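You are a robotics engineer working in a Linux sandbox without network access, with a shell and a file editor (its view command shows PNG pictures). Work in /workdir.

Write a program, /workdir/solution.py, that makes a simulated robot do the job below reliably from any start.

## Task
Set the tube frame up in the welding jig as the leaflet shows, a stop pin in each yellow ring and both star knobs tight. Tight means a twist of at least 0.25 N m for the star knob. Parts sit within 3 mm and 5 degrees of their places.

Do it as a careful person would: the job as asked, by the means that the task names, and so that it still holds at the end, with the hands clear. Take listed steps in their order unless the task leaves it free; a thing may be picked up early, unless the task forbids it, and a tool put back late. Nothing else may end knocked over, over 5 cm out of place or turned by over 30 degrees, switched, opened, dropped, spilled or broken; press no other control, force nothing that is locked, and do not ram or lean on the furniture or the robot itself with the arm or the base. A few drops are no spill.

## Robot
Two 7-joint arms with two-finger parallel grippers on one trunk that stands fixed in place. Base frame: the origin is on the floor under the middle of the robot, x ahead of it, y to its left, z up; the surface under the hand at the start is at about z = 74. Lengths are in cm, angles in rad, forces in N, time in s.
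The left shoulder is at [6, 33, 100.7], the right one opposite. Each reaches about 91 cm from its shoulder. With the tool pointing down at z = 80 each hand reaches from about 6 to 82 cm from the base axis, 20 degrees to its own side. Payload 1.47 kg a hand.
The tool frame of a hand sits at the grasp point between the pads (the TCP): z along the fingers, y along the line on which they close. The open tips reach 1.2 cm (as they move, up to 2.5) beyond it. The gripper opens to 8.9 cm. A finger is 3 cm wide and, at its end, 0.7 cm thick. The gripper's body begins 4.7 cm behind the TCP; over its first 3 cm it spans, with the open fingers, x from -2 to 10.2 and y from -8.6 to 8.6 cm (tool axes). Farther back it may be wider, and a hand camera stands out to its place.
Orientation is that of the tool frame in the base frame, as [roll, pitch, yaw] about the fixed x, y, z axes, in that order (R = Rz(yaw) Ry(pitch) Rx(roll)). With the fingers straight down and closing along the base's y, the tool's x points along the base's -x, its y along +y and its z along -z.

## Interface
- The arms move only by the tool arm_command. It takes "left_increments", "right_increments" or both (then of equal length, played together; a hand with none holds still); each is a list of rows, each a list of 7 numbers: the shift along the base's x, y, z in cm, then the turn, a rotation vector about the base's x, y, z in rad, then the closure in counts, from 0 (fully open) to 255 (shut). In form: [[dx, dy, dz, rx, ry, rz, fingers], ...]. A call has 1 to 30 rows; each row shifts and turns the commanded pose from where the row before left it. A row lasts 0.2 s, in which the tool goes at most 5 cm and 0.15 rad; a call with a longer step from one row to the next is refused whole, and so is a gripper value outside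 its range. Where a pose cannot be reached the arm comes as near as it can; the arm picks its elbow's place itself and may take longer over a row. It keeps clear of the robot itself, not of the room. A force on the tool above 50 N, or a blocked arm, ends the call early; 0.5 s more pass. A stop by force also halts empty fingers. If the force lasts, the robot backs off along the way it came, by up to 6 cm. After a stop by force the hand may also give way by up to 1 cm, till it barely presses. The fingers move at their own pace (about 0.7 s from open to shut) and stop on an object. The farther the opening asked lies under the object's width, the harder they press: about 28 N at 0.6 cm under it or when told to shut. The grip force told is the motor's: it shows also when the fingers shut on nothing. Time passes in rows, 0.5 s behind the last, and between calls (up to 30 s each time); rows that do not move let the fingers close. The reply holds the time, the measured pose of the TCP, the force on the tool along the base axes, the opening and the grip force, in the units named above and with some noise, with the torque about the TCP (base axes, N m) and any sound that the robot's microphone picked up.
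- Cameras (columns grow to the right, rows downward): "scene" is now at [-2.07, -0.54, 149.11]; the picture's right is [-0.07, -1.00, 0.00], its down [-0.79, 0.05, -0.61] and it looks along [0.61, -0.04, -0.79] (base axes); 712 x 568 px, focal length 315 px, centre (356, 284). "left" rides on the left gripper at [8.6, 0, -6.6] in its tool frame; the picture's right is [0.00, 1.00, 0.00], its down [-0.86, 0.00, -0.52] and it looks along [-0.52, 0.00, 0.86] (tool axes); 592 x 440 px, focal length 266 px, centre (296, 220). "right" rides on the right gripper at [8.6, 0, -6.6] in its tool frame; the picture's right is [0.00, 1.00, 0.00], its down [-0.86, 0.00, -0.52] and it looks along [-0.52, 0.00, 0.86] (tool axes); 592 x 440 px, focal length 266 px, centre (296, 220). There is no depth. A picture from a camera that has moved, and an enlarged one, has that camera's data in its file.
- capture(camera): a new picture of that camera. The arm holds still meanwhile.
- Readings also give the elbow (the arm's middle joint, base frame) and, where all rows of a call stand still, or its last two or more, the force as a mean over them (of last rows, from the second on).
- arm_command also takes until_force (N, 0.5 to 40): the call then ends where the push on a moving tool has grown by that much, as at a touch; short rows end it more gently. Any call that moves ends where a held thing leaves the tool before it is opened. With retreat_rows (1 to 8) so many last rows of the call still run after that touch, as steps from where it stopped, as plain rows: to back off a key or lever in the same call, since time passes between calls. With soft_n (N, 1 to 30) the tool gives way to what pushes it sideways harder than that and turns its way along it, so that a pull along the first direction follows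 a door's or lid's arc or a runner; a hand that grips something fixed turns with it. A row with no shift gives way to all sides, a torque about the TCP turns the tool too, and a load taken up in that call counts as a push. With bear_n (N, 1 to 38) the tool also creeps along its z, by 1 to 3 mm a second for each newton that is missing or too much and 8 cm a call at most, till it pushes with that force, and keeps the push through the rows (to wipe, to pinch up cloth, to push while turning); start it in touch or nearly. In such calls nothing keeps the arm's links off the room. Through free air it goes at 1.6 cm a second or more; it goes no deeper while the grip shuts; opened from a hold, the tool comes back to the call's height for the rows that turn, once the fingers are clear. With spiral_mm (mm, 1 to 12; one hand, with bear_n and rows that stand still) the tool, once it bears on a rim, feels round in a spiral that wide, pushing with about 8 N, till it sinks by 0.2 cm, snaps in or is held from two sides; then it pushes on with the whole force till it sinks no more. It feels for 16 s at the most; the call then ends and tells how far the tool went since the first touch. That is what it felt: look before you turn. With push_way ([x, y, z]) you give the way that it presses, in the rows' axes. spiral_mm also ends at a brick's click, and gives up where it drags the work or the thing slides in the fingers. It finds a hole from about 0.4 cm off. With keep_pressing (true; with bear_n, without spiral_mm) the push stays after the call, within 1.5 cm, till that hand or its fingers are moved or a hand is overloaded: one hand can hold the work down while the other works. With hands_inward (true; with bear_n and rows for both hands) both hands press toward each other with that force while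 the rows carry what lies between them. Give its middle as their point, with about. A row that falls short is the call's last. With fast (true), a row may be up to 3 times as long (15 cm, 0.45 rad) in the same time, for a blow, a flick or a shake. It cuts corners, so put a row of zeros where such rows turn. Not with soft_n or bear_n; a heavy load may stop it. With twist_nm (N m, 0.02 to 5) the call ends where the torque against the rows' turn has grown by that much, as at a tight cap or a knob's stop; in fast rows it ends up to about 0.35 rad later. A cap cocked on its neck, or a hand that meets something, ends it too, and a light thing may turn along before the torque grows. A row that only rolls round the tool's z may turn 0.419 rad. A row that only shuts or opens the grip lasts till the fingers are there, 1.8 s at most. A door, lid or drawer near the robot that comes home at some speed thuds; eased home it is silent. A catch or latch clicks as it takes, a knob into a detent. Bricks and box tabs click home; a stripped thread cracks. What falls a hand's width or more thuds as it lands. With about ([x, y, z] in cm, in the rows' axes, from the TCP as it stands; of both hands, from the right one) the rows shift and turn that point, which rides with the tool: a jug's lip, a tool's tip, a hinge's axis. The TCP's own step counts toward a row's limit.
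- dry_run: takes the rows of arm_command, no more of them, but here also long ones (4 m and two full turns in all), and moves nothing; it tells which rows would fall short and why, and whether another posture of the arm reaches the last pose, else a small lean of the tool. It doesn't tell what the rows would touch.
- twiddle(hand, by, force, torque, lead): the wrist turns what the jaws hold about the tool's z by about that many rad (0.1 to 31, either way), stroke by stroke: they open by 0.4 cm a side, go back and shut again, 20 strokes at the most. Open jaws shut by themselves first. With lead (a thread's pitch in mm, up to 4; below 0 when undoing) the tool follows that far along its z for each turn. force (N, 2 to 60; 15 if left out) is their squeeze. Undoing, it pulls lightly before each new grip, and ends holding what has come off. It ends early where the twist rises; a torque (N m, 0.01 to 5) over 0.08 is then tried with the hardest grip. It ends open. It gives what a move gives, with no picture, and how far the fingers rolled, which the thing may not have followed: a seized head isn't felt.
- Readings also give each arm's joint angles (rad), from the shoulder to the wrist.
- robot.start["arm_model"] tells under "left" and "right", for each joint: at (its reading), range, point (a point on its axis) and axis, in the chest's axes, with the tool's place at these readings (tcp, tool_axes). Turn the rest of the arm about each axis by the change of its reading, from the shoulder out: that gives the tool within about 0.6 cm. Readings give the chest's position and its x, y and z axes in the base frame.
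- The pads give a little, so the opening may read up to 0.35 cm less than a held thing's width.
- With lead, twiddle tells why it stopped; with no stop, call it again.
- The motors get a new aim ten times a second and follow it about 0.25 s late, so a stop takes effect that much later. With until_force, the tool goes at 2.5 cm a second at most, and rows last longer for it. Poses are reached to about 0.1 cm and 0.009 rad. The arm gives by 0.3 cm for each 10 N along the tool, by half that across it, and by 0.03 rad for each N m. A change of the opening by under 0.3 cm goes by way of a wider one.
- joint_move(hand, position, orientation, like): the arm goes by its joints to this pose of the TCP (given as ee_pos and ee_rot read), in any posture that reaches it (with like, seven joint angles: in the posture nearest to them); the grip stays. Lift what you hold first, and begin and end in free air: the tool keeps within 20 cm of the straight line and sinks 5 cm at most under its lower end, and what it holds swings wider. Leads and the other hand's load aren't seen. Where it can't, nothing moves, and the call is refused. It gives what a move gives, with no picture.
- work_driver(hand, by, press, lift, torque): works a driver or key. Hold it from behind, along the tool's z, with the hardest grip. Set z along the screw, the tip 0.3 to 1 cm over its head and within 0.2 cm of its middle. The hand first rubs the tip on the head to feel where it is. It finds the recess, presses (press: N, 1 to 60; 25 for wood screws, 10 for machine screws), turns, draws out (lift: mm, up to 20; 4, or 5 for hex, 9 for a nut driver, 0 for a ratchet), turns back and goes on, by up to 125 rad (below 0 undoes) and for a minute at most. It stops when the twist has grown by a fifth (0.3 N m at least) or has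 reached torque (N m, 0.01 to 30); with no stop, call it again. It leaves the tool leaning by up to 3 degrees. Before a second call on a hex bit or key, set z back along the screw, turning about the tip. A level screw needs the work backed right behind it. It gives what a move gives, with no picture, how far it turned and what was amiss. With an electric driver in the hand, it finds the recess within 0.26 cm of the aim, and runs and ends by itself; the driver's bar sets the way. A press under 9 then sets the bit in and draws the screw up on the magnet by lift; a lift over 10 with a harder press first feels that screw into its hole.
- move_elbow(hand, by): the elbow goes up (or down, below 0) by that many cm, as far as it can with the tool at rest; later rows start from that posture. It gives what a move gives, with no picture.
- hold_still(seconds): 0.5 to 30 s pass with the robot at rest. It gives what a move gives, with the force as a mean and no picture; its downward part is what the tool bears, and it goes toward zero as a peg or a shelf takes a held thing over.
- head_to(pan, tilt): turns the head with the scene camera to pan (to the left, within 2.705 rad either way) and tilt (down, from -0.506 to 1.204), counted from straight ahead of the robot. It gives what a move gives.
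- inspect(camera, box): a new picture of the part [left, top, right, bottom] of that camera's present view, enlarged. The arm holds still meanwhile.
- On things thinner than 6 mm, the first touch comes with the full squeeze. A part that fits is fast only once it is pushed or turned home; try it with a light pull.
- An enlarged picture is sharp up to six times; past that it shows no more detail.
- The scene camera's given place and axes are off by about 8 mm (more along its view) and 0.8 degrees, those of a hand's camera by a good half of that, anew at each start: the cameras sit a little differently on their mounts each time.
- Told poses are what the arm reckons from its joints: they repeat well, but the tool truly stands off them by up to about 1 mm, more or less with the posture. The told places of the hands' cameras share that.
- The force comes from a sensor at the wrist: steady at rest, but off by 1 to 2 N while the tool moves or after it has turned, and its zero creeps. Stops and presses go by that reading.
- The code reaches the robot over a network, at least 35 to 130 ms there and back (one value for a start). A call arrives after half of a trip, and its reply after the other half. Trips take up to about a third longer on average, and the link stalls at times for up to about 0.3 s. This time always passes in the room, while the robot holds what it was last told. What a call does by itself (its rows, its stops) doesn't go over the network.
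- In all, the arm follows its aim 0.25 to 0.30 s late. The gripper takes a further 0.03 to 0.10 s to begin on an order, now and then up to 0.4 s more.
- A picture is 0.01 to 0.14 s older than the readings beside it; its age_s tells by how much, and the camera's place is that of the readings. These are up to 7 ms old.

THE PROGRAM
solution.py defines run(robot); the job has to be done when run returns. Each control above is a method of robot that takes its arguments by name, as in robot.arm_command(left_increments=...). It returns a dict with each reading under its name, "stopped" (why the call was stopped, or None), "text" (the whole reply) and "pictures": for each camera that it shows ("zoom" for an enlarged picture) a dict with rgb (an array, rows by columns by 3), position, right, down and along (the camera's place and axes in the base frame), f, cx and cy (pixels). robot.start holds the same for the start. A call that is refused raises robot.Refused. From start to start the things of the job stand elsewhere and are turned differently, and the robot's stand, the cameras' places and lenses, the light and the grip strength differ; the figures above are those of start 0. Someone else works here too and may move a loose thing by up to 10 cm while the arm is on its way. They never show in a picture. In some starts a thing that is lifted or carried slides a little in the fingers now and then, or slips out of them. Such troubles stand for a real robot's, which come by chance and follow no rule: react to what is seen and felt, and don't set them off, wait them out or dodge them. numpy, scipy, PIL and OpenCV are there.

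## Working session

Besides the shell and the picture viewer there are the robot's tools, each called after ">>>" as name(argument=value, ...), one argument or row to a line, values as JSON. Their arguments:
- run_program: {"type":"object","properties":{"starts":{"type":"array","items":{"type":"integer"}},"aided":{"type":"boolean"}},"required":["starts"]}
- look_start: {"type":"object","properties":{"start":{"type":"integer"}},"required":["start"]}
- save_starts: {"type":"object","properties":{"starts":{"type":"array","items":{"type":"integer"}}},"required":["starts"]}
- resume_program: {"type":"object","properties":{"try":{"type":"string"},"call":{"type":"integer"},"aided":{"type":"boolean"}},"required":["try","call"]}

Start 0 reads:
clock: 0.0
left_ee_pos: [41.86, 19.81, 103.07]
left_ee_rot: [-3.141, -0.002, -3.14]
left_ft_force: [0.0, 0.0, 0.0]
left_torque: [0.0, 0.0, 0.0]
left_width: 8.88
left_gripper_force: 0.0
left_joint angles: [1.646, -0.716, -0.97, 2.147, -0.574, 1.471, -2.264]
left_elbow: [11.6, 49.61, 124.8]
right_ee_pos: [37.64, -10.83, 109.29]
right_ee_rot: [3.141, 0.002, -3.141]
right_ft_force: [0.0, 0.0, 0.0]
right_torque: [0.0, 0.0, 0.0]
right_width: 8.88
right_gripper_force: 0.1
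right_joint angles: [0.951, -0.325, -0.279, 1.995, -0.089, 1.459, -2.445]
right_elbow: [4.6, -37.51, 130.1]
chest position: [0.0, -0.0, 100.7]
chest axes: [[1.0, 0.0004, 0.0], [-0.0004, 1.0, 0.0], [0.0, 0.0, 1.0]]
head pan, tilt: [-0.066, 0.909]
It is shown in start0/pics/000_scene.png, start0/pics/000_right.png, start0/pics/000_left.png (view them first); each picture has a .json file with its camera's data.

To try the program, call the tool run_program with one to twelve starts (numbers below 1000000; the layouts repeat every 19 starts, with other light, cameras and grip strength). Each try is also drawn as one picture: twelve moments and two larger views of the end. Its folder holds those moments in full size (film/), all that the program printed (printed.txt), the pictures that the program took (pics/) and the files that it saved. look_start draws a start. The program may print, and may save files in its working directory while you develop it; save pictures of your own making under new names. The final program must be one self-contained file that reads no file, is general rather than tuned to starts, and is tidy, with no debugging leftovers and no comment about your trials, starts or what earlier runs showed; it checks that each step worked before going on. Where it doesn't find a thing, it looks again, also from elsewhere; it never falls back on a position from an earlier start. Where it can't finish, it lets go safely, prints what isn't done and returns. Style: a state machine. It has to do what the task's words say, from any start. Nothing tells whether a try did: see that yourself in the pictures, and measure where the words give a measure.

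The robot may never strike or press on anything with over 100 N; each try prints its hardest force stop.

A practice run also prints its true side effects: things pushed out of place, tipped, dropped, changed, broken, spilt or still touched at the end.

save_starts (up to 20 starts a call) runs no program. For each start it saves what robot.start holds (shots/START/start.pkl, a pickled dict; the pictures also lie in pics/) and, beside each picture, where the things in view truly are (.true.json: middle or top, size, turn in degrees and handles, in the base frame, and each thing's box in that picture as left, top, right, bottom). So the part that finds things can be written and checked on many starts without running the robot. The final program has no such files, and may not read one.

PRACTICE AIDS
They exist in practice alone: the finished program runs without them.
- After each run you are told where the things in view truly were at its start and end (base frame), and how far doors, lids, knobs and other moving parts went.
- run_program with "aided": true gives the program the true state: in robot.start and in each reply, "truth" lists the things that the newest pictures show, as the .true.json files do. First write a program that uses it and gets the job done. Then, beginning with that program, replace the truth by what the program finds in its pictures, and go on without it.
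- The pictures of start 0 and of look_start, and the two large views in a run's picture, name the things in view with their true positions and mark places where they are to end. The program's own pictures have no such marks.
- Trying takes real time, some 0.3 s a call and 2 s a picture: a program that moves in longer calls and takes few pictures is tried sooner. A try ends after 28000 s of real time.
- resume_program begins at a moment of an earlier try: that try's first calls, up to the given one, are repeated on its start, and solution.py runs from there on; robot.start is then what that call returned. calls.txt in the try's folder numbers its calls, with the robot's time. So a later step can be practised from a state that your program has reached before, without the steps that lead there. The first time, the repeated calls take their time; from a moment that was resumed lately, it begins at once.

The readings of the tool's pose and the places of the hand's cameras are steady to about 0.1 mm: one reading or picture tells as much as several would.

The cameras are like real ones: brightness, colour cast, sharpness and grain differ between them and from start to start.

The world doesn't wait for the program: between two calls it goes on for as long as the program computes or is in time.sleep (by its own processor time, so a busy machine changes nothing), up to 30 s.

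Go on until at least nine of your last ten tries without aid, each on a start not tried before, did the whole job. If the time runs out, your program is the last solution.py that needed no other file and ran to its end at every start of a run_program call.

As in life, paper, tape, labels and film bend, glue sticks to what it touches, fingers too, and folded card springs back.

```bash
cd /workdir && ls -laR . | head -50 && cat start0/pics/*.json; nproc; free -g; python3 -V
```

```text
.:
total 16
drwxr-xr-x  4 agent agent 4096 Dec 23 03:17 .
drwxr-xr-x 22 root  root  4096 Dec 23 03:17 ..
drwxr-xr-x  2 agent agent 4096 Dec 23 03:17 pics
drwxr-xr-x  3 agent agent 4096 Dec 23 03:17 start0

./pics:
total 8
drwxr-xr-x 2 agent agent 4096 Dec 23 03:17 .
drwxr-xr-x 4 agent agent 4096 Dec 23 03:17 ..

./start0:
total 12
drwxr-xr-x 3 agent agent 4096 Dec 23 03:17 .
drwxr-xr-x 4 agent agent 4096 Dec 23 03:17 ..
drwxr-xr-x 2 agent agent 4096 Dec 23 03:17 pics

./start0/pics:
total 1348
drwxr-xr-x 2 agent agent   4096 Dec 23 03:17 .
drwxr-xr-x 3 agent agent   4096 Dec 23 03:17 ..
-rw-r--r-- 1 agent agent    194 Jan  1  1970 000_left.json
-rw-r--r-- 1 agent agent 406806 Jan  1  1970 000_left.png
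-rw-r--r-- 1 agent agent    192 Jan  1  1970 000_right.json
-rw-r--r-- 1 agent agent 383419 Jan  1  1970 000_right.png
-rw-r--r-- 1 agent agent    197 Jan  1  1970 000_scene.json
-rw-r--r-- 1 agent agent 562050 Jan  1  1970 000_scene.png
{"position": [33.18, 19.9, 109.74], "right": [-0.0009, 1.0, -0.0012], "down": [0.8561, 0.0014, 0.5169], "along": [0.5169, -0.0005, -0.8561], "f": 265.5, "cx": 296.0, "cy": 220.0, "age_s": 0.107}{"position": [29.04, -10.87, 115.95], "right": [0.0004, 1.0, -0.0025], "down": [0.8548, 0.001, 0.519], "along": [0.519, -0.0023, -0.8548], "f": 265.5, "cx": 296.0, "cy": 220.0, "age_s": 0.097}{"position": [-2.07, -0.54, 149.11], "right": [-0.0662, -0.9978, 0.0], "down": [-0.7872, 0.0522, -0.6145], "along": [0.6132, -0.0407, -0.7889], "f": 314.8, "cx": 356.0, "cy": 284.0, "age_s": 0.108}2
               total        used        free      shared  buff/cache   available
Mem:               3           0           3           0           0           3
Swap:              0           0           0
Python 3.13.15
```

View /workdir/start0/pics/000_scene.png

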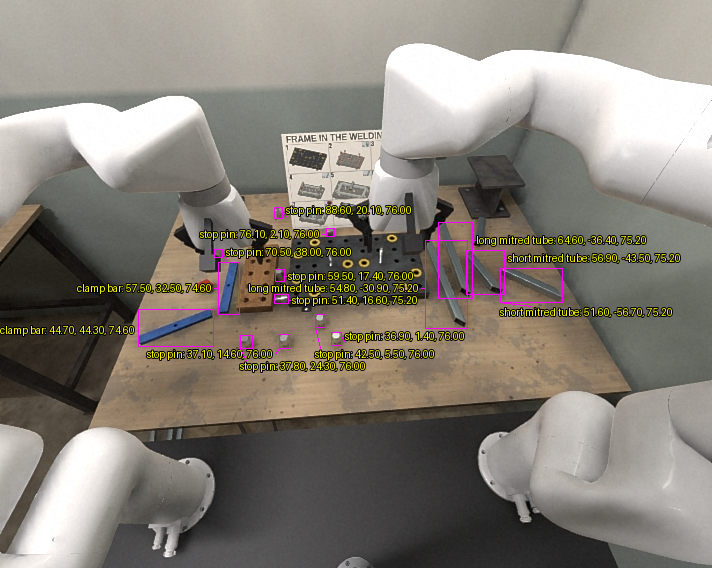

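View /workdir/start0/pics/000_right.png

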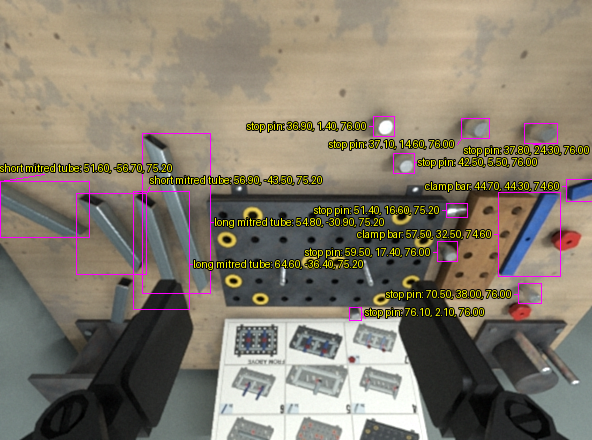

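View /workdir/start0/pics/000_left.png

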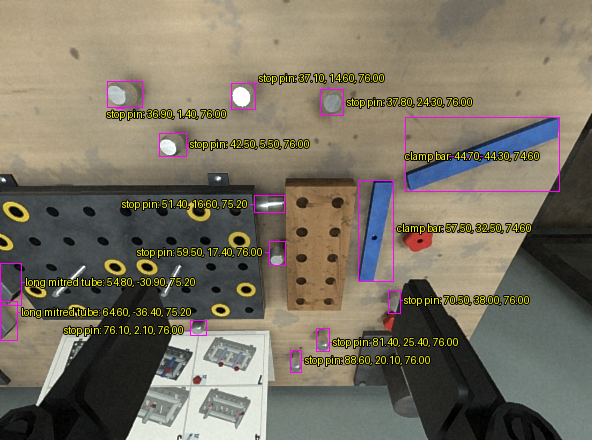

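>>> save_starts(
  starts=[0,1,2,3,4,5,6,7,8,9,10,11,12,13,14,15,16,17,18],
)

```text
shots/0: start.pkl, pics/000_scene.true.json, pics/000_right.true.json, pics/000_left.true.json
shots/1: start.pkl, pics/000_scene.true.json, pics/000_right.true.json, pics/000_left.true.json
shots/2: start.pkl, pics/000_scene.true.json, pics/000_right.true.json, pics/000_left.true.json
shots/3: start.pkl, pics/000_scene.true.json, pics/000_right.true.json, pics/000_left.true.json
shots/4: start.pkl, pics/000_scene.true.json, pics/000_right.true.json, pics/000_left.true.json
shots/5: start.pkl, pics/000_scene.true.json, pics/000_right.true.json, pics/000_left.true.json
shots/6: start.pkl, pics/000_scene.true.json, pics/000_right.true.json, pics/000_left.true.json
shots/7: start.pkl, pics/000_scene.true.json, pics/000_right.true.json, pics/000_left.true.json
shots/8: start.pkl, pics/000_scene.true.json, pics/000_right.true.json, pics/000_left.true.json
shots/9: start.pkl, pics/000_scene.true.json, pics/000_right.true.json, pics/000_left.true.json
shots/10: start.pkl, pics/000_scene.true.json, pics/000_right.true.json, pics/000_left.true.json
shots/11: start.pkl, pics/000_scene.true.json, pics/000_right.true.json, pics/000_left.true.json
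shots/12: start.pkl, pics/000_scene.true.json, pics/000_right.true.json, pics/000_left.true.json
shots/13: start.pkl, pics/000_scene.true.json, pics/000_right.true.json, pics/000_left.true.json
shots/14: start.pkl, pics/000_scene.true.json, pics/000_right.true.json, pics/000_left.true.json
shots/15: start.pkl, pics/000_scene.true.json, pics/000_right.true.json, pics/000_left.true.json
shots/16: start.pkl, pics/000_scene.true.json, pics/000_right.true.json, pics/000_left.true.json
shots/17: start.pkl, pics/000_scene.true.json, pics/000_right.true.json, pics/000_left.true.json
shots/18: start.pkl, pics/000_scene.true.json, pics/000_right.true.json, pics/000_left.true.json
```

```bash
cd /workdir && ls -R shots/0; cat shots/0/pics/000_scene.true.json; echo; cat shots/0/pics/000_left.true.json; python3 -c "
import pickle
d=pickle.load(open('shots/0/start.pkl','rb'))
for k,v in d.items():
    if k!='pictures': print(k,v)
for k,v in d['pictures'].items():
    print(k,{a:(b if a!='rgb' else b.shape) for a,b in v.items()})
"; pip list 2>/dev/null
```

```text
shots/0:
pics
start.pkl

shots/0/pics:
000_left.json
000_left.png
000_left.true.json
000_right.json
000_right.png
000_right.true.json
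000_scene.json
000_scene.png
000_scene.true.json
{"time_s": 0.0, "things": [{"name": "stop pin", "centre": [42.5, 5.5, 76.0], "size": [2.4, 2.4, 4.1], "yaw": 10.0, "tilt": 0, "foot_top_z": [74.0, 78.1], "box": [315, 314, 325, 327]}, {"name": "stop pin", "centre": [37.1, 14.6, 76.0], "size": [2.4, 2.4, 4.1], "yaw": -99.0, "tilt": 0, "foot_top_z": [74.0, 78.1], "box": [279, 334, 289, 348]}, {"name": "stop pin", "centre": [70.5, 38.0, 76.0], "size": [2.4, 2.4, 4.1], "yaw": -51.0, "tilt": 0, "foot_top_z": [74.0, 78.1], "box": [214, 249, 222, 257]}, {"name": "stop pin", "centre": [37.8, 24.3, 76.0], "size": [2.4, 2.4, 4.1], "yaw": -113.0, "tilt": 0, "foot_top_z": [74.0, 78.1], "box": [240, 335, 252, 348]}, {"name": "stop pin", "centre": [59.5, 17.4, 76.0], "size": [2.4, 2.4, 4.1], "yaw": 120.0, "tilt": 0, "foot_top_z": [74.0, 78.1], "box": [275, 269, 284, 281]}, {"name": "stop pin", "centre": [88.6, 20.1, 76.0], "size": [2.4, 2.4, 4.1], "yaw": 47.0, "tilt": 0, "foot_top_z": [74.0, 78.1], "box": [274, 207, 282, 218]}, {"name": "stop pin", "centre": [36.9, 1.4, 76.0], "size": [2.4, 2.4, 4.1], "yaw": -2.0, "tilt": 0, "foot_top_z": [74.0, 78.1], "box": [331, 332, 341, 345]}, {"name": "stop pin", "centre": [51.4, 16.6, 75.2], "size": [2.4, 2.4, 4.1], "yaw": -180.0, "tilt": 90, "foot_top_z": [73.8, 76.6], "box": [274, 294, 288, 303]}, {"name": "stop pin", "centre": [81.4, 25.4, 76.0], "size": [2.4, 2.4, 4.1], "yaw": -40.0, "tilt": 0, "foot_top_z": [74.0, 78.1]}, {"name": "stop pin", "centre": [76.1, 2.1, 76.0], "size": [2.4, 2.4, 4.1], "yaw": 140.0, "tilt": 0, "foot_top_z": [74.0, 78.1], "box": [326, 228, 334, 236]}, {"name": "long mitred tube", "centre": [54.8, -30.9, 75.2], "size": [32.4, 2.5, 2.5], "yaw": 4.0, "tilt": 0, "foot_top_z": [74.0, 76.5], "box": [425, 240, 467, 328]},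 {"name": "short mitred tube", "centre": [56.9, -43.5, 75.2], "size": [17.4, 2.5, 2.5], "yaw": 16.0, "tilt": 0, "foot_top_z": [74.0, 76.5], "box": [466, 250, 504, 294]}, {"name": "clamp bar", "centre": [57.5, 32.5, 74.6], "size": [2.5, 18.4, 1.2], "yaw": -90.0, "tilt": 0, "foot_top_z": [74.0, 75.2], "box": [218, 262, 239, 314]}, {"name": "long mitred tube", "centre": [64.6, -36.4, 75.2], "size": [32.4, 2.5, 2.5], "yaw": 0.0, "tilt": 0, "foot_top_z": [74.0, 76.5], "box": [438, 222, 472, 298]}, {"name": "short mitred tube", "centre": [51.6, -56.7, 75.2], "size": [17.4, 2.5, 2.5], "yaw": -130.0, "tilt": 0, "foot_top_z": [74.0, 76.5], "box": [500, 268, 562, 302]}, {"name": "clamp bar", "centre": [44.7, 44.3, 74.6], "size": [2.5, 18.4, 1.2], "yaw": -157.0, "tilt": 0, "foot_top_z": [74.0, 75.2], "box": [138, 309, 213, 346]}]}
{"time_s": 0.0, "things": [{"name": "stop pin", "centre": [42.5, 5.5, 76.0], "size": [2.4, 2.4, 4.1], "yaw": 10.0, "tilt": 0, "foot_top_z": [74.0, 78.1], "box": [159, 133, 186, 156]}, {"name": "stop pin", "centre": [37.1, 14.6, 76.0], "size": [2.4, 2.4, 4.1], "yaw": -99.0, "tilt": 0, "foot_top_z": [74.0, 78.1], "box": [231, 83, 255, 109]}, {"name": "stop pin", "centre": [70.5, 38.0, 76.0], "size": [2.4, 2.4, 4.1], "yaw": -51.0, "tilt": 0, "foot_top_z": [74.0, 78.1], "box": [388, 290, 400, 313]}, {"name": "stop pin", "centre": [37.8, 24.3, 76.0], "size": [2.4, 2.4, 4.1], "yaw": -113.0, "tilt": 0, "foot_top_z": [74.0, 78.1], "box": [320, 89, 343, 115]}, {"name": "stop pin", "centre": [59.5, 17.4, 76.0], "size": [2.4, 2.4, 4.1], "yaw": 120.0, "tilt": 0, "foot_top_z": [74.0, 78.1], "box": [269, 241, 285, 265]}, {"name": "stop pin", "centre": [88.6, 20.1, 76.0], "size": [2.4, 2.4, 4.1], "yaw": 47.0, "tilt": 0, "foot_top_z": [74.0, 78.1], "box": [290, 350, 301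, 372]}, {"name": "stop pin", "centre": [36.9, 1.4, 76.0], "size": [2.4, 2.4, 4.1], "yaw": -2.0, "tilt": 0, "foot_top_z": [74.0, 78.1], "box": [107, 81, 142, 107]}, {"name": "stop pin", "centre": [51.4, 16.6, 75.2], "size": [2.4, 2.4, 4.1], "yaw": -180.0, "tilt": 90, "foot_top_z": [73.8, 76.6], "box": [254, 195, 284, 212]}, {"name": "stop pin", "centre": [81.4, 25.4, 76.0], "size": [2.4, 2.4, 4.1], "yaw": -40.0, "tilt": 0, "foot_top_z": [74.0, 78.1], "box": [316, 328, 329, 351]}, {"name": "stop pin", "centre": [76.1, 2.1, 76.0], "size": [2.4, 2.4, 4.1], "yaw": 140.0, "tilt": 0, "foot_top_z": [74.0, 78.1], "box": [190, 320, 206, 335]}, {"name": "long mitred tube", "centre": [54.8, -30.9, 75.2], "size": [32.4, 2.5, 2.5], "yaw": 4.0, "tilt": 0, "foot_top_z": [74.0, 76.5], "box": [0, 263, 21, 305]}, {"name": "short mitred tube", "centre": [56.9, -43.5, 75.2], "size": [17.4, 2.5, 2.5], "yaw": 16.0, "tilt": 0, "foot_top_z": [74.0, 76.5]}, {"name": "clamp bar", "centre": [57.5, 32.5, 74.6], "size": [2.5, 18.4, 1.2], "yaw": -90.0, "tilt": 0, "foot_top_z": [74.0, 75.2], "box": [358, 180, 393, 281]}, {"name": "long mitred tube", "centre": [64.6, -36.4, 75.2], "size": [32.4, 2.5, 2.5], "yaw": 0.0, "tilt": 0, "foot_top_z": [74.0, 76.5], "box": [0, 301, 17, 340]}, {"name": "short mitred tube", "centre": [51.6, -56.7, 75.2], "size": [17.4, 2.5, 2.5], "yaw": -130.0, "tilt": 0, "foot_top_z": [74.0, 76.5]}, {"name": "clamp bar", "centre": [44.7, 44.3, 74.6], "size": [2.5, 18.4, 1.2], "yaw": -157.0, "tilt": 0, "foot_top_z": [74.0, 75.2], "box": [405, 117, 559, 191]}]}stopped None
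text clock: 0.0
left_ee_pos: [41.86, 19.81, 103.07]
left_ee_rot: [-3.141, -0.002, -3.14]
left_ft_force: [0.0, 0.0, 0.0]
left_torque: [0.0, 0.0, 0.0]
left_width: 8.88
left_gripper_force: 0.0
left_joint angles: [1.646, -0.716, -0.97, 2.147, -0.574, 1.471, -2.264]
left_elbow: [11.6, 49.61, 124.8]
right_ee_pos: [37.64, -10.83, 109.29]
right_ee_rot: [3.141, 0.002, -3.141]
right_ft_force: [0.0, 0.0, 0.0]
right_torque: [0.0, 0.0, 0.0]
right_width: 8.88
right_gripper_force: 0.1
right_joint angles: [0.951, -0.325, -0.279, 1.995, -0.089, 1.459, -2.445]
right_elbow: [4.6, -37.51, 130.1]
chest position: [0.0, -0.0, 100.7]
chest axes: [[1.0, 0.0004, 0.0], [-0.0004, 1.0, 0.0], [0.0, 0.0, 1.0]]
head pan, tilt: [-0.066, 0.909]
clock 0.0
left_ee_pos [41.86, 19.81, 103.07]
left_ee_rot [-3.141, -0.002, -3.14]
left_ft_force [0.0, 0.0, 0.0]
left_torque [0.0, 0.0, 0.0]
left_width 8.88
left_gripper_force 0.0
left_joint angles [1.646, -0.716, -0.97, 2.147, -0.574, 1.471, -2.264]
left_elbow [11.6, 49.61, 124.8]
right_ee_pos [37.64, -10.83, 109.29]
right_ee_rot [3.141, 0.002, -3.141]
right_ft_force [0.0, 0.0, 0.0]
right_torque [0.0, 0.0, 0.0]
right_width 8.88
right_gripper_force 0.1
right_joint angles [0.951, -0.325, -0.279, 1.995, -0.089, 1.459, -2.445]
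right_elbow [4.6, -37.51, 130.1]
chest position [0.0, -0.0, 100.7]
chest axes [[1.0, 0.0004, 0.0], [-0.0004, 1.0, 0.0], [0.0, 0.0, 1.0]]
head pan, tilt [-0.066, 0.909]
arm_model {'left': {'at': [1.64532, -0.71489, -0.97058, 2.1471, -0.57421, 1.47044, -2.26422], 'range': [[-3.05433, 3.05433], [-2.02458, 2.05949], [-3.05433, 3.05433], [-0.05236, 3.15905], [-3.05433, 3.05433], [-1.65806, 3.10669], [-3.05433, 3.05433]], 'point': [[6.0, 33.0, 0.0], [6.0, 33.0, 0.0], [7.43, 52.15, 22.13], [11.58, 49.6, 24.07], [37.05, 25.61, 27.08], [37.05, 25.61, 27.08], [41.91, 19.77, 17.37]], 'axis': [[0.0, 0.0, -1.0], [0.9972, -0.0744, 0.0], [-0.0488, -0.6537, -0.7552], [0.6096, 0.5795, -0.5409], [-0.6369, 0.7643, 0.1011], [0.7682, 0.6402, -0.0006], [0.0011, -0.0003, 1.0]], 'slides': [False, False, False, False, False, False, False], 'tcp': [41.89, 19.78, 2.39], 'tool_axes': [[-1.0, -0.0014, 0.0011], [-0.0014, 1.0, 0.0003], [-0.0011, 0.0003, -1.0]]}, 'right': {'at': [0.95155, -0.32411, -0.27943, 1.99509, -0.08971, 1.45857, -2.4459], 'range': [[-3.05433, 3.05433], [-2.02458, 2.05949], [-3.05433, 3.05433], [-0.05236, 3.15905], [-3.05433, 3.05433], [-1.65806, 3.10669], [-3.05433, 3.05433]], 'point': [[6.0, -33.0, 0.0], [6.0, -33.0, 0.0], [0.58, -40.6, 27.77], [4.54, -37.54, 29.38], [31.76, -15.7, 33.24], [31.76, -15.7, 33.24], [37.61, -10.83, 23.55]], 'axis': [[0.0, 0.0, 1.0], [-0.8143, 0.5804, 0.0], [-0.1849, -0.2594, 0.9479], [-0.631, 0.7708, 0.0879], [0.7628, 0.637, -0.1113], [-0.6411, 0.7674, -0.0012], [0.0013, -0.0005, -1.0]], 'slides': [False, False, False, False, False, False, False], 'tcp': [37.63, -10.84, 8.57], 'tool_axes': [[-1.0, -0.0002, -0.0013], [-0.0002, 1.0, -0.0005], [0.0013, -0.0005, -1.0]]}}
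scene {'position': array([ -2.07,  -0.54, 149.11]), 'right': array([-0.0662, -0.9978,  0.    ]), 'down': array([-0.7872,  0.0522, -0.6145]), 'along': array([ 0.6132, -0.0407, -0.7889]), 'f': 314.8, 'cx': 356.0, 'cy': 284.0, 'age_s': 0.108, 'rgb': (568, 712, 3)}
right {'position': array([ 29.04, -10.87, 115.95]), 'right': array([ 4.0e-04,  1.0e+00, -2.5e-03]), 'down': array([0.8548, 0.001 , 0.519 ]), 'along': array([ 0.519 , -0.0023, -0.8548]), 'f': 265.5, 'cx': 296.0, 'cy': 220.0, 'age_s': 0.097, 'rgb': (440, 592, 3)}
left {'position': array([ 33.18,  19.9 , 109.74]), 'right': array([-9.0e-04,  1.0e+00, -1.2e-03]), 'down': array([0.8561, 0.0014, 0.5169]), 'along': array([ 5.169e-01, -5.000e-04, -8.561e-01]), 'f': 265.5, 'cx': 296.0, 'cy': 220.0, 'age_s': 0.107, 'rgb': (440, 592, 3)}
```

```bash
cd /workdir && python3 -c "
from PIL import Image
import numpy as np
ims=[Image.open(f'shots/{i}/pics/000_scene.png').crop((60,100,680,450)) for i in range(19)]
for k in range(0,19,6):
    W=Image.new('RGB',(620*2,350*3))
    for j,im in enumerate(ims[k:k+6]):
        W.paste(im,((j%2)*620,(j//2)*350))
    W=W.resize((1860,1575),Image.LANCZOS)
    W.save(f'pics/ov{k//6}.png')
"
```

```text
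(no output)
```

View /workdir/pics/ov0.png

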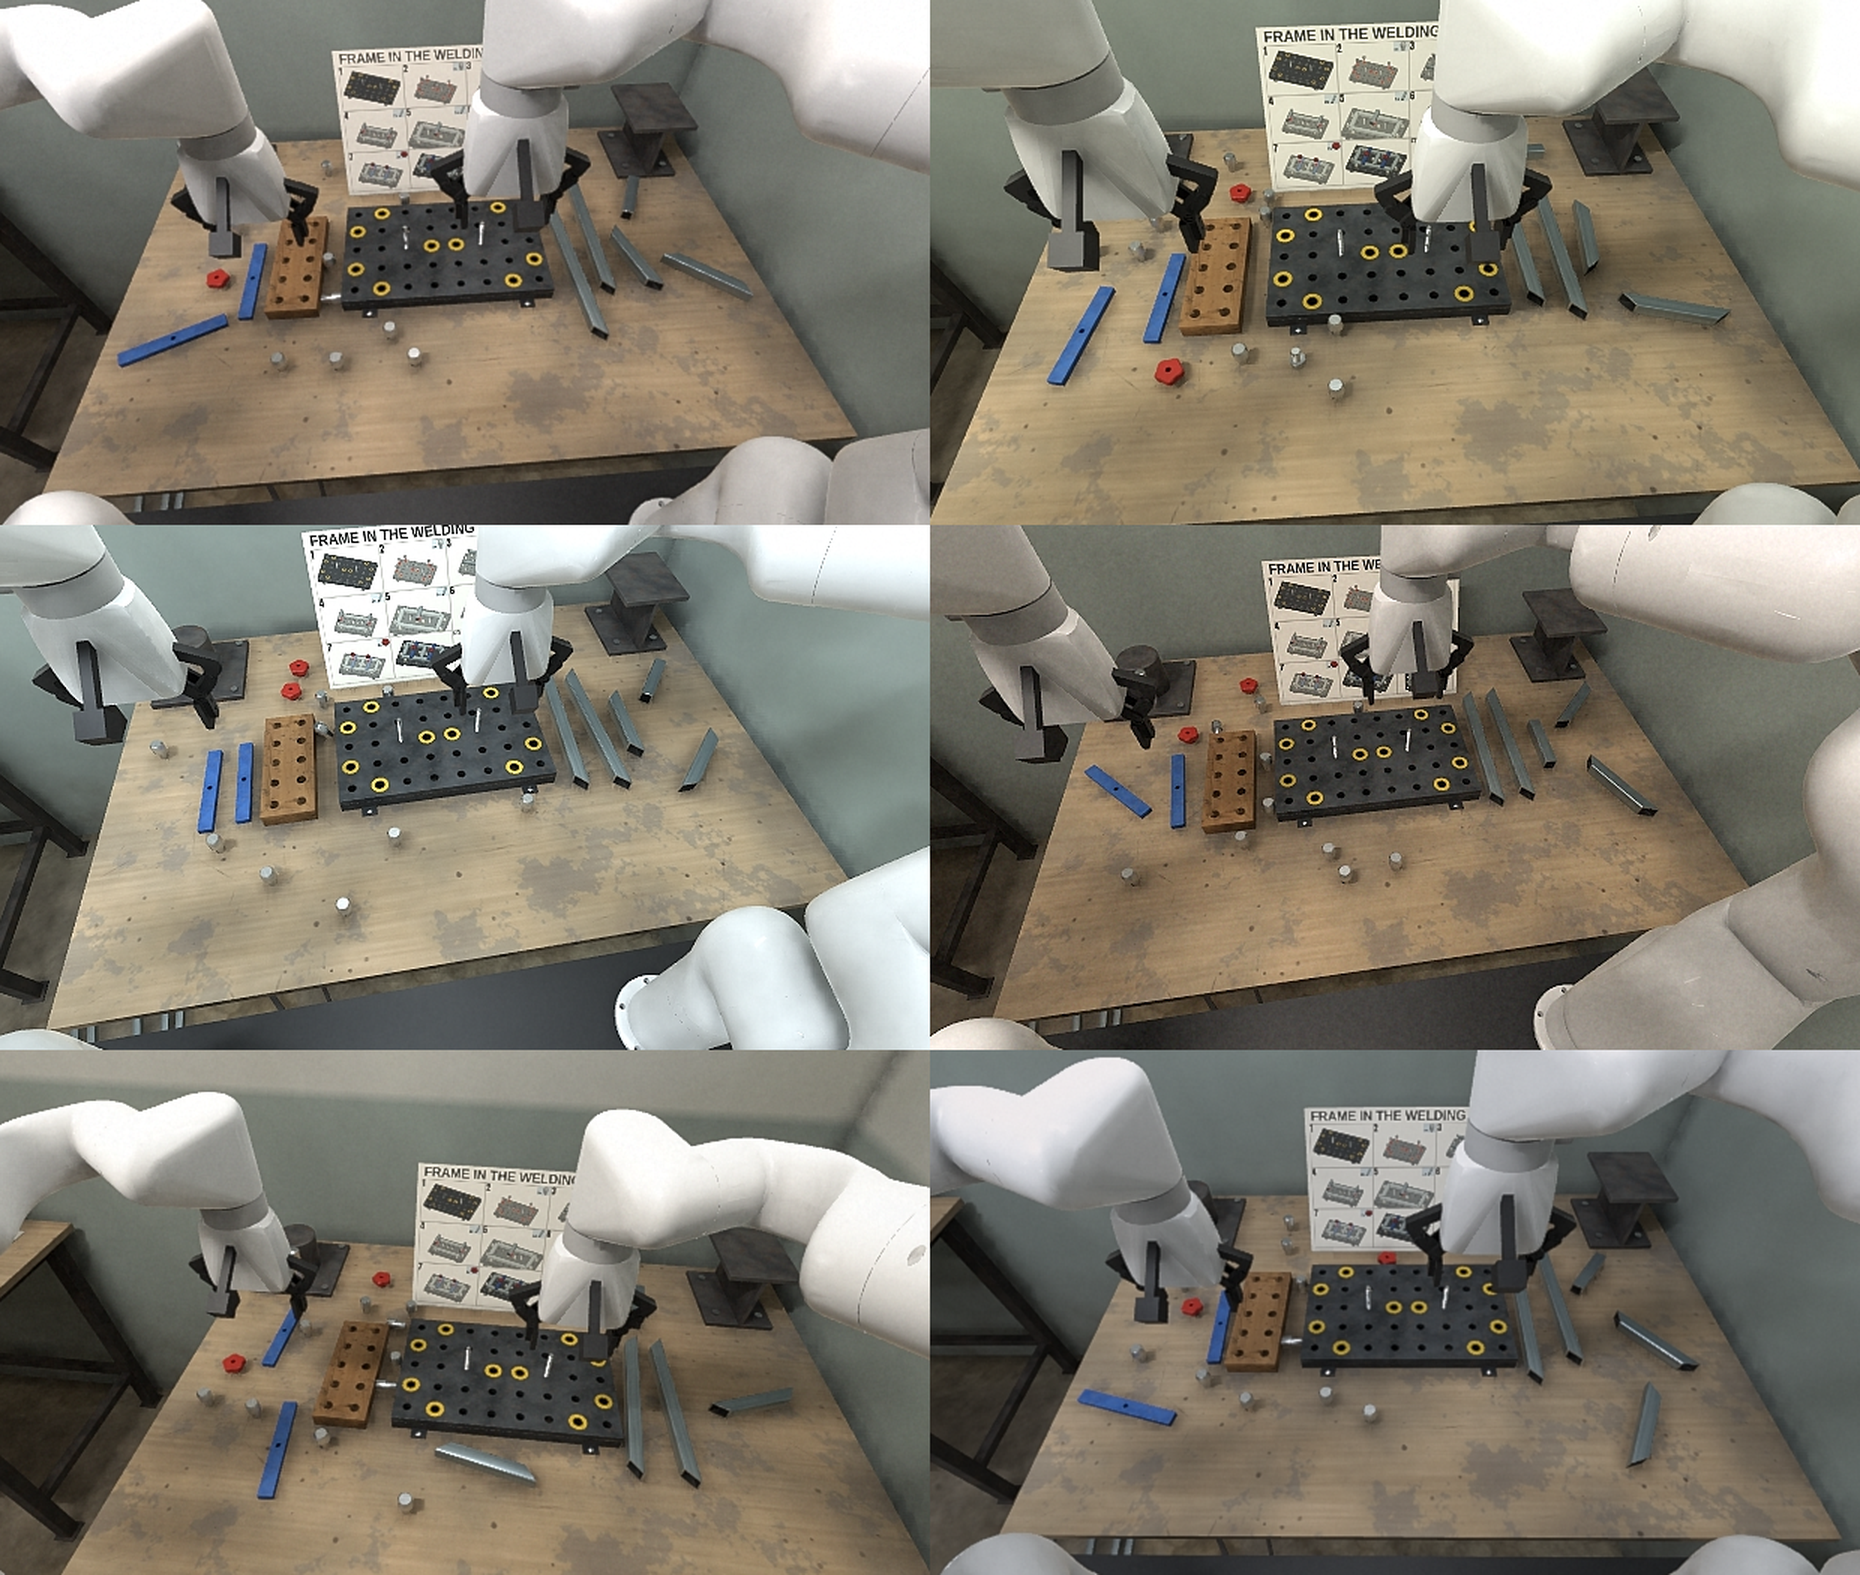

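View /workdir/pics/ov1.png

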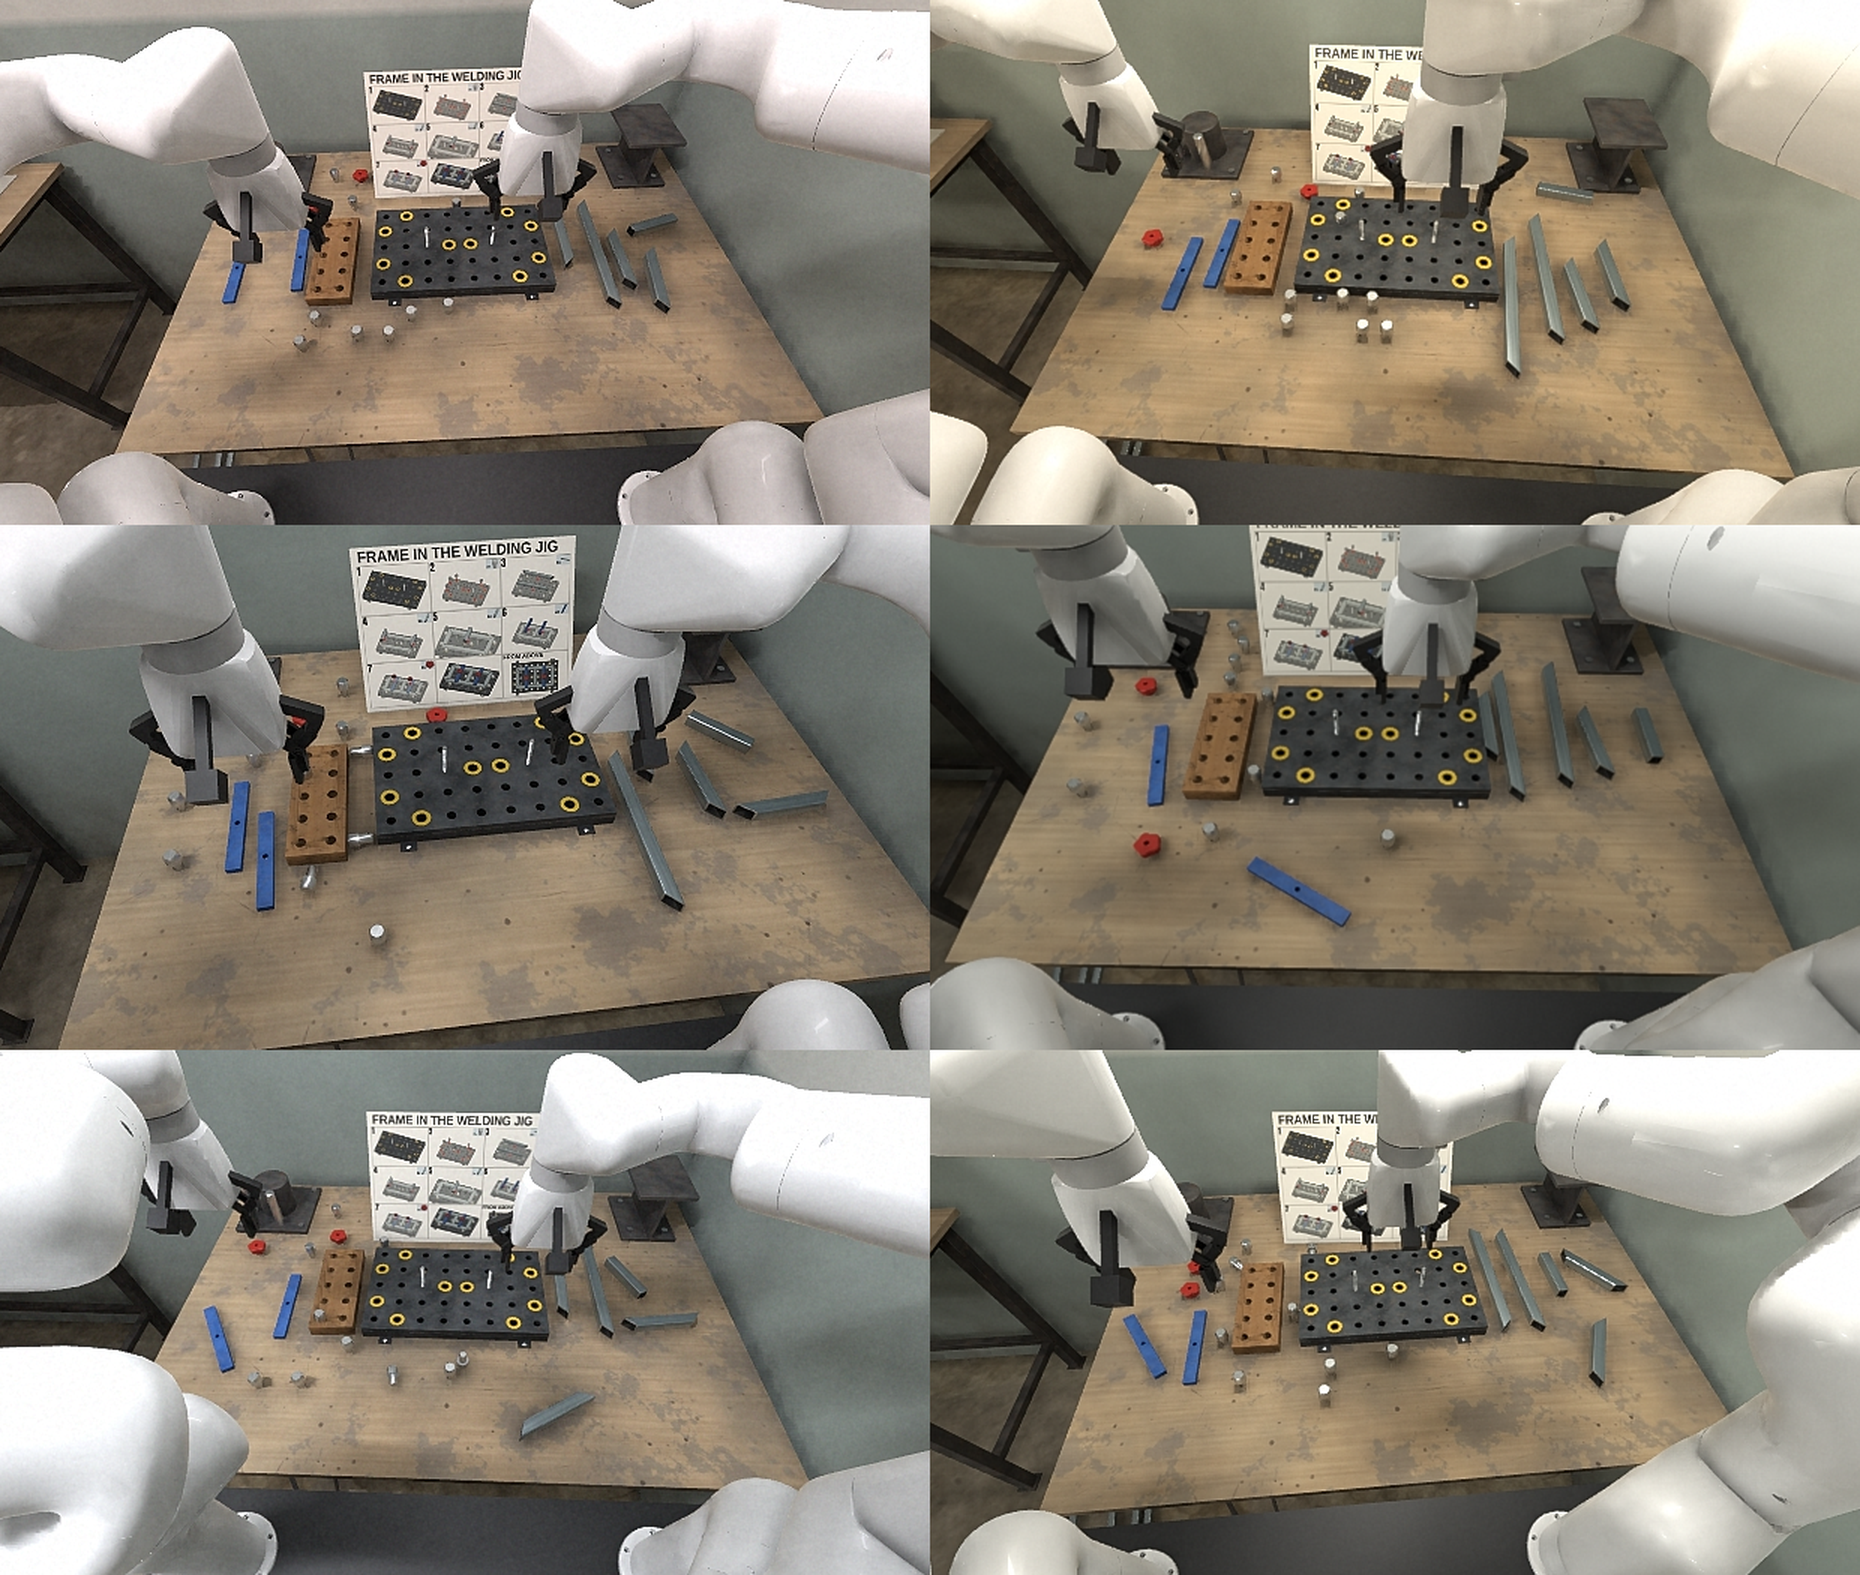

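```bash
cd /workdir && cat > tr.py <<'E'
import json,glob
def truth(s):
    out={}
    for f in glob.glob(f'shots/{s}/pics/*.true.json'):
        for t in json.load(open(f))['things']:
            out[(t['name'],tuple(t.get('centre',t.get('top'))))]=t
    return [out[k] for k in sorted(out)]
if __name__=='__main__':
    names=set()
    for s in range(19):
        print('==',s)
        T=truth(s)
        for t in T: names.add((t['name'],tuple(t['size']),tuple(sorted(t.keys()))))
        for n in sorted(set(t['name'] for t in T)):
            print(' ',n,'; '.join('%g,%g'%tuple(t['centre'][:2])+(' z%g'%t['centre'][2] if n=='stop pin' and (t['foot_top_z'][0]>min(u['foot_top_z'][0] for u in T)+.7) else '')+(' y%d'%t['yaw'] if n!='stop pin' or t['tilt'] else '')+(' T%d'%t['tilt'] if t['tilt'] else '') for t in T if t['name']==n))
        print('  z',sorted(t['foot_top_z'][0] for t in T)[len(T)//2])
    for n in names: print(n)
E
python3 tr.py
```

```text
== 0
  clamp bar 44.7,44.3 y-157; 57.5,32.5 y-90
  long mitred tube 54.8,-30.9 y4; 64.6,-36.4 y0
  short mitred tube 51.6,-56.7 y-130; 56.9,-43.5 y16
  stop pin 36.9,1.4; 37.1,14.6; 37.8,24.3; 42.5,5.5; 51.4,16.6 y-180 T90; 59.5,17.4; 70.5,38; 76.1,2.1; 81.4,25.4; 88.6,20.1
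  z 74.0
== 1
  clamp bar 49.4,44.3 y-101; 56.1,32.2 y-95
  long mitred tube 63,-36.8 y-1; 66.1,-30.2 y0
  short mitred tube 47.3,-52.5 y74; 64.5,-43 y171
  stop pin 35.7,3.4; 41.7,9.4 y-139 T180; 42.7,18; 47.1,3.3; 65.2,38.2; 66.6,46.6; 72.2,36.2; 72.5,16; 77.4,15.5; 88.8,24.3
  z 74.0
== 2
  clamp bar 57.5,33.3 y-90; 58.5,27.2 y-88
  long mitred tube 61,-42 y2; 62.2,-35.7 y-3
  short mitred tube 48.4,-59.2 y137; 60.5,-48.2 y-3
  stop pin 29.3,9.6; 36.7,21.3; 40.6,0.5; 43.7,-23.4; 44.3,30.4; 67.5,11.9 y93 T32; 67.6,43.3; 75.4,-1.8; 75.4,35.4; 76.3,12
  z 74.0
== 3
  clamp bar 59.4,29.2 y-84; 60.6,41.2 y135
  long mitred tube 62.7,-34.5 y-3; 63.2,-40.6 y-2
  short mitred tube 47.6,-59 y24; 71.5,-59.8 y135
  stop pin 34.8,-2; 36.1,-11.1; 39.4,34.5; 39.7,0.4; 44.2,15.8; 51.1,10.8; 62.9,11.4; 74.7,22.3 y89 T78; 75.8,-9.4; 80.3,12.4
  z 74.0
== 4
  clamp bar 42.6,32.9 y-85; 69.3,40.6 y87
  long mitred tube 58.6,-35.8 y1; 59.2,-29 y-7
  short mitred tube 43,-2.5 y-104; 60.7,-51.5 y109
  stop pin 34,9.6; 43.9,25.4; 48.6,39.1; 50.1,48.6; 57.3,16.8 y0 T90; 62.6,15.9; 69.3,35.7; 73.7,17.7 y-8 T90; 77.8,15.1; 77.8,25.1
  z 74.0
== 5
  clamp bar 40.3,44.6 y-15; 59.1,31.8 y-87
  long mitred tube 61.2,-29.1 y-3; 65.5,-36.5 y0
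  short mitred tube 36.6,-44.9 y152; 54.2,-52.2 y39
  stop pin 38,1.5; 40.4,22.9; 41.4,9.2; 45.2,31.5; 50.8,45.1; 54.4,16.8 y0 T90; 68.9,16.3; 69,41.8; 80.7,20.9; 89.1,21.4
  z 74.0
== 6
  clamp bar 58.8,46 y92; 61.3,31.9 y-86
  long mitred tube 59.9,-37.3 y0; 70.9,-30.4 y179
  short mitred tube 50.8,-48.2 y-9; 57,-42.1 y0
  stop pin 37.8,27.4; 39,10.1; 39.5,16.4; 43.3,25.2; 43.5,5.8; 45,-1.9; 73.3,37.2; 75.7,-5.6; 78.1,20.9; 89.5,26.9
  z 74.0
== 7
  clamp bar 52.6,43.3 y-92; 58.3,36.6 y-92
  long mitred tube 49,-22.8 y-5; 56.1,-30.3 y-1
  short mitred tube 51.1,-36.2 y6; 56.6,-43.8 y2
  stop pin 40.2,5.3; 40.3,0.9; 40.7,19.3; 46.1,19.6; 46.5,3.9; 46.9,9.6; 66.5,12 z77; 73.6,36.9; 75.6,8.7; 81.7,29.1
  z 74.0
== 8
  clamp bar 48.2,22.6 y-86; 55.5,27.9 y-88
  long mitred tube 47.7,-39.2 y0; 73,-45.9 y-8
  short mitred tube 48.4,-65.2 y94; 56.1,-52.9 y1
  stop pin 31.9,4.9; 43.2,15.3 y-103 T90; 48.2,36.5; 49.9,7.3 y180 T90; 60.4,38.2; 63.3,16.5 z76.8; 69.3,26.4; 69.8,6.8 y-2 T90; 74.6,10.2; 87.5,10.1
  z 74.0
== 9
  clamp bar 30.7,11.6 y-30; 55.6,39.8 y-80
  long mitred tube 64.5,-25.5 y0; 67.5,-35.6 y-4
  short mitred tube 62,-41.6 y6; 65.8,-21.8 y0
  stop pin 39.2,-2.5; 40,26.6; 48.7,51.6; 52,21.1; 64.3,55.8; 71.6,21.4; 76,29.6; 81.5,29.6; 87.3,28.6; 92.8,31.7
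  z 74.0
== 10
  clamp bar 47.2,50.4 y121; 56.9,37.7 y-88
  long mitred tube 66.1,-33.3 y0; 71.3,-25.3 y-3
  short mitred tube 31.6,-19.7 y-60; 54.3,-46 y97
  stop pin 36,38.2; 36.4,29.9; 38.7,11.8 y-79 T90; 39.5,0.4; 42.5,-2.2 y76 T180; 45.1,21.8; 51.5,28.6 z76.8; 73.2,35.7; 76.3,17.7; 88.7,32.1
  z 74.0
== 11
  clamp bar 50.7,31.5 y-88; 51.7,42.3 y123
  long mitred tube 64.6,-41.7 y2; 65.1,-35.1 y-179
  short mitred tube 42.5,-52.6 y-24; 64.7,-60.1 y38
  stop pin 36.3,4.4; 40.8,20.8; 42.1,3.2; 44.6,-9.4; 51.3,25.5; 57.1,11; 66.7,28.1; 73.9,25.1 y1 T78; 76.8,7.1 y-89 T90; 78.6,23
  z 74.0
== 12
  clamp bar 55.1,37.2 y90; 56.3,27.5 y-81
  long mitred tube 54.2,-36.1 y0; 62.6,-41.7 y1
  short mitred tube 54,-47.8 y180; 69.4,-62.9 y-44
  stop pin 37,15.4; 40.3,-11.6; 41.6,34.7; 42.7,21.8; 44.9,10; 47.1,-10.9; 51.5,11.2; 70.2,30.7; 76.6,31.9; 77.1,20.8
  z 74.0
== 13
  clamp bar 52.8,51.9 y-109; 58.3,37.6 y-84
  long mitred tube 69.2,-29.9 y-4; 75,-36.6 y2
  short mitred tube 42.1,-2.6 y90; 60.1,-48.6 y42
  stop pin 32,23.3; 38.8,16.4; 40.4,10.5; 40.5,22.7; 47.3,5.6; 48.6,43.1; 64.2,22.3; 64.8,47.9; 77.4,46.5; 78.1,10.6
  z 74.0
== 14
  clamp bar 58.9,37.6 y-100; 59.3,44.7 y-94
  long mitred tube 62.3,-26.4 y0; 64.6,-32 y-1
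  short mitred tube 53.5,-37.3 y-2; 56.2,-49.1 y32
  stop pin 40.5,14.7; 43.6,-4.2; 44.4,48; 45.8,42.1; 51.5,52; 71.9,43.9; 75.6,18.5; 76.9,42.3; 77.4,47.1; 89.6,35.5
  z 74.0
== 15
  clamp bar 56.8,62.3 y-98; 59,47.7 y-99
  long mitred tube 64.5,-15.5 y0; 68,-21.2 y-178
  short mitred tube 48.3,-30.9 y-7; 71.1,-37.7 y-130
  stop pin 33.3,16.4 z76; 36.6,9.8 z76; 40.5,-2.2 z76; 41.3,40.5 z76; 64,31.2 z76; 68.7,31.8 y167 T62; 71.9,48.8 z76; 75.5,42.4 z76; 76.9,5.7 z76; 77.4,16.3 z76
  z 74.0
== 16
  clamp bar 56.2,36.4 y-89; 60.3,43.1 y-89
  long mitred tube 64.5,-31.3 y0; 68.2,-24.6 y0
  short mitred tube 32.5,-16 y-59; 55,-40.1 y-23
  stop pin 33.1,29.2; 34.5,7.5; 35.2,20.3; 42.2,4.1; 43,23.5; 44.8,42.7; 64.6,49.8; 69.8,37.7; 76.4,25.9; 87.9,31.1
  z 74.0
== 17
  clamp bar 53.5,37.5 y96; 54.2,48 y-80
  long mitred tube 61.5,-31.3 y-1; 65,-35.8 y0
  short mitred tube 36.7,-49.4 y-145; 66.1,-56.3 y-173
  stop pin 37.7,21.3; 39.4,11.4; 40,1.8; 41.6,-7.4; 43.3,26.4; 44.3,11.2; 47.5,-5.5; 59.8,16.2; 72.7,15.9; 86.7,30.4
  z 74.0
== 18
  clamp bar 58,37.1 y-85; 66.1,53.2 y-55
  long mitred tube 62.3,-24.7 y4; 67.3,-33.1 y0
  short mitred tube 47.8,-51.1 y-16; 61.3,-41.6 y-7
  stop pin 37.2,9.5 z76; 40.4,-5.8 z76; 40.6,36.3 z76; 43.1,9.4 z76; 43.8,28.4 z76; 46.1,4.4 y108 T78; 66.1,21.2 z76; 75.3,13.3 z76.4; 85.2,27.8 z76; 90,26.4 z76
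  z 74.0
('short mitred tube', (17.4, 2.5, 2.5), ('centre', 'foot_top_z', 'name', 'size', 'tilt', 'yaw'))
('long mitred tube', (32.4, 2.5, 2.5), ('centre', 'foot_top_z', 'name', 'size', 'tilt', 'yaw'))
('stop pin', (2.4, 2.4, 4.1), ('centre', 'foot_top_z', 'name', 'size', 'tilt', 'yaw'))
('clamp bar', (2.5, 18.4, 1.2), ('box', 'centre', 'foot_top_z', 'name', 'size', 'tilt', 'yaw'))
('short mitred tube', (17.4, 2.5, 2.5), ('box', 'centre', 'foot_top_z', 'name', 'size', 'tilt', 'yaw'))
('long mitred tube', (32.4, 2.5, 2.5), ('box', 'centre', 'foot_top_z', 'name', 'size', 'tilt', 'yaw'))
('stop pin', (2.4, 2.4, 4.1), ('box', 'centre', 'foot_top_z', 'name', 'size', 'tilt', 'yaw'))
```

```bash
cd /workdir && cat > solution.py <<'E'
import numpy as np
def run(robot):
    r=robot.arm_command(left_increments=[[-1,3,0,0,0,0,0]]*8,right_increments=[[-1,-4,0,0,0,0,0]]*8)
    print(r['text'])
    print(r.keys())
    print(r.get('truth'))
    r=robot.capture(camera='scene')
    print(r['text'])
    print(r.get('truth'))
    r=robot.inspect(camera='scene',box=[275,125,420,235])
    print(r['text'])
    print({k:(v if k!='rgb' else v.shape) for k,v in r['pictures']['zoom'].items()})
    for i in range(2):
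        for j in range(2):
            robot.inspect(camera='scene',box=[280+i*55,135+j*42,280+i*55+75,135+j*42+56])
    robot.inspect(camera='scene',box=[280,215,440,325])
E
```

```text
(no output)
```

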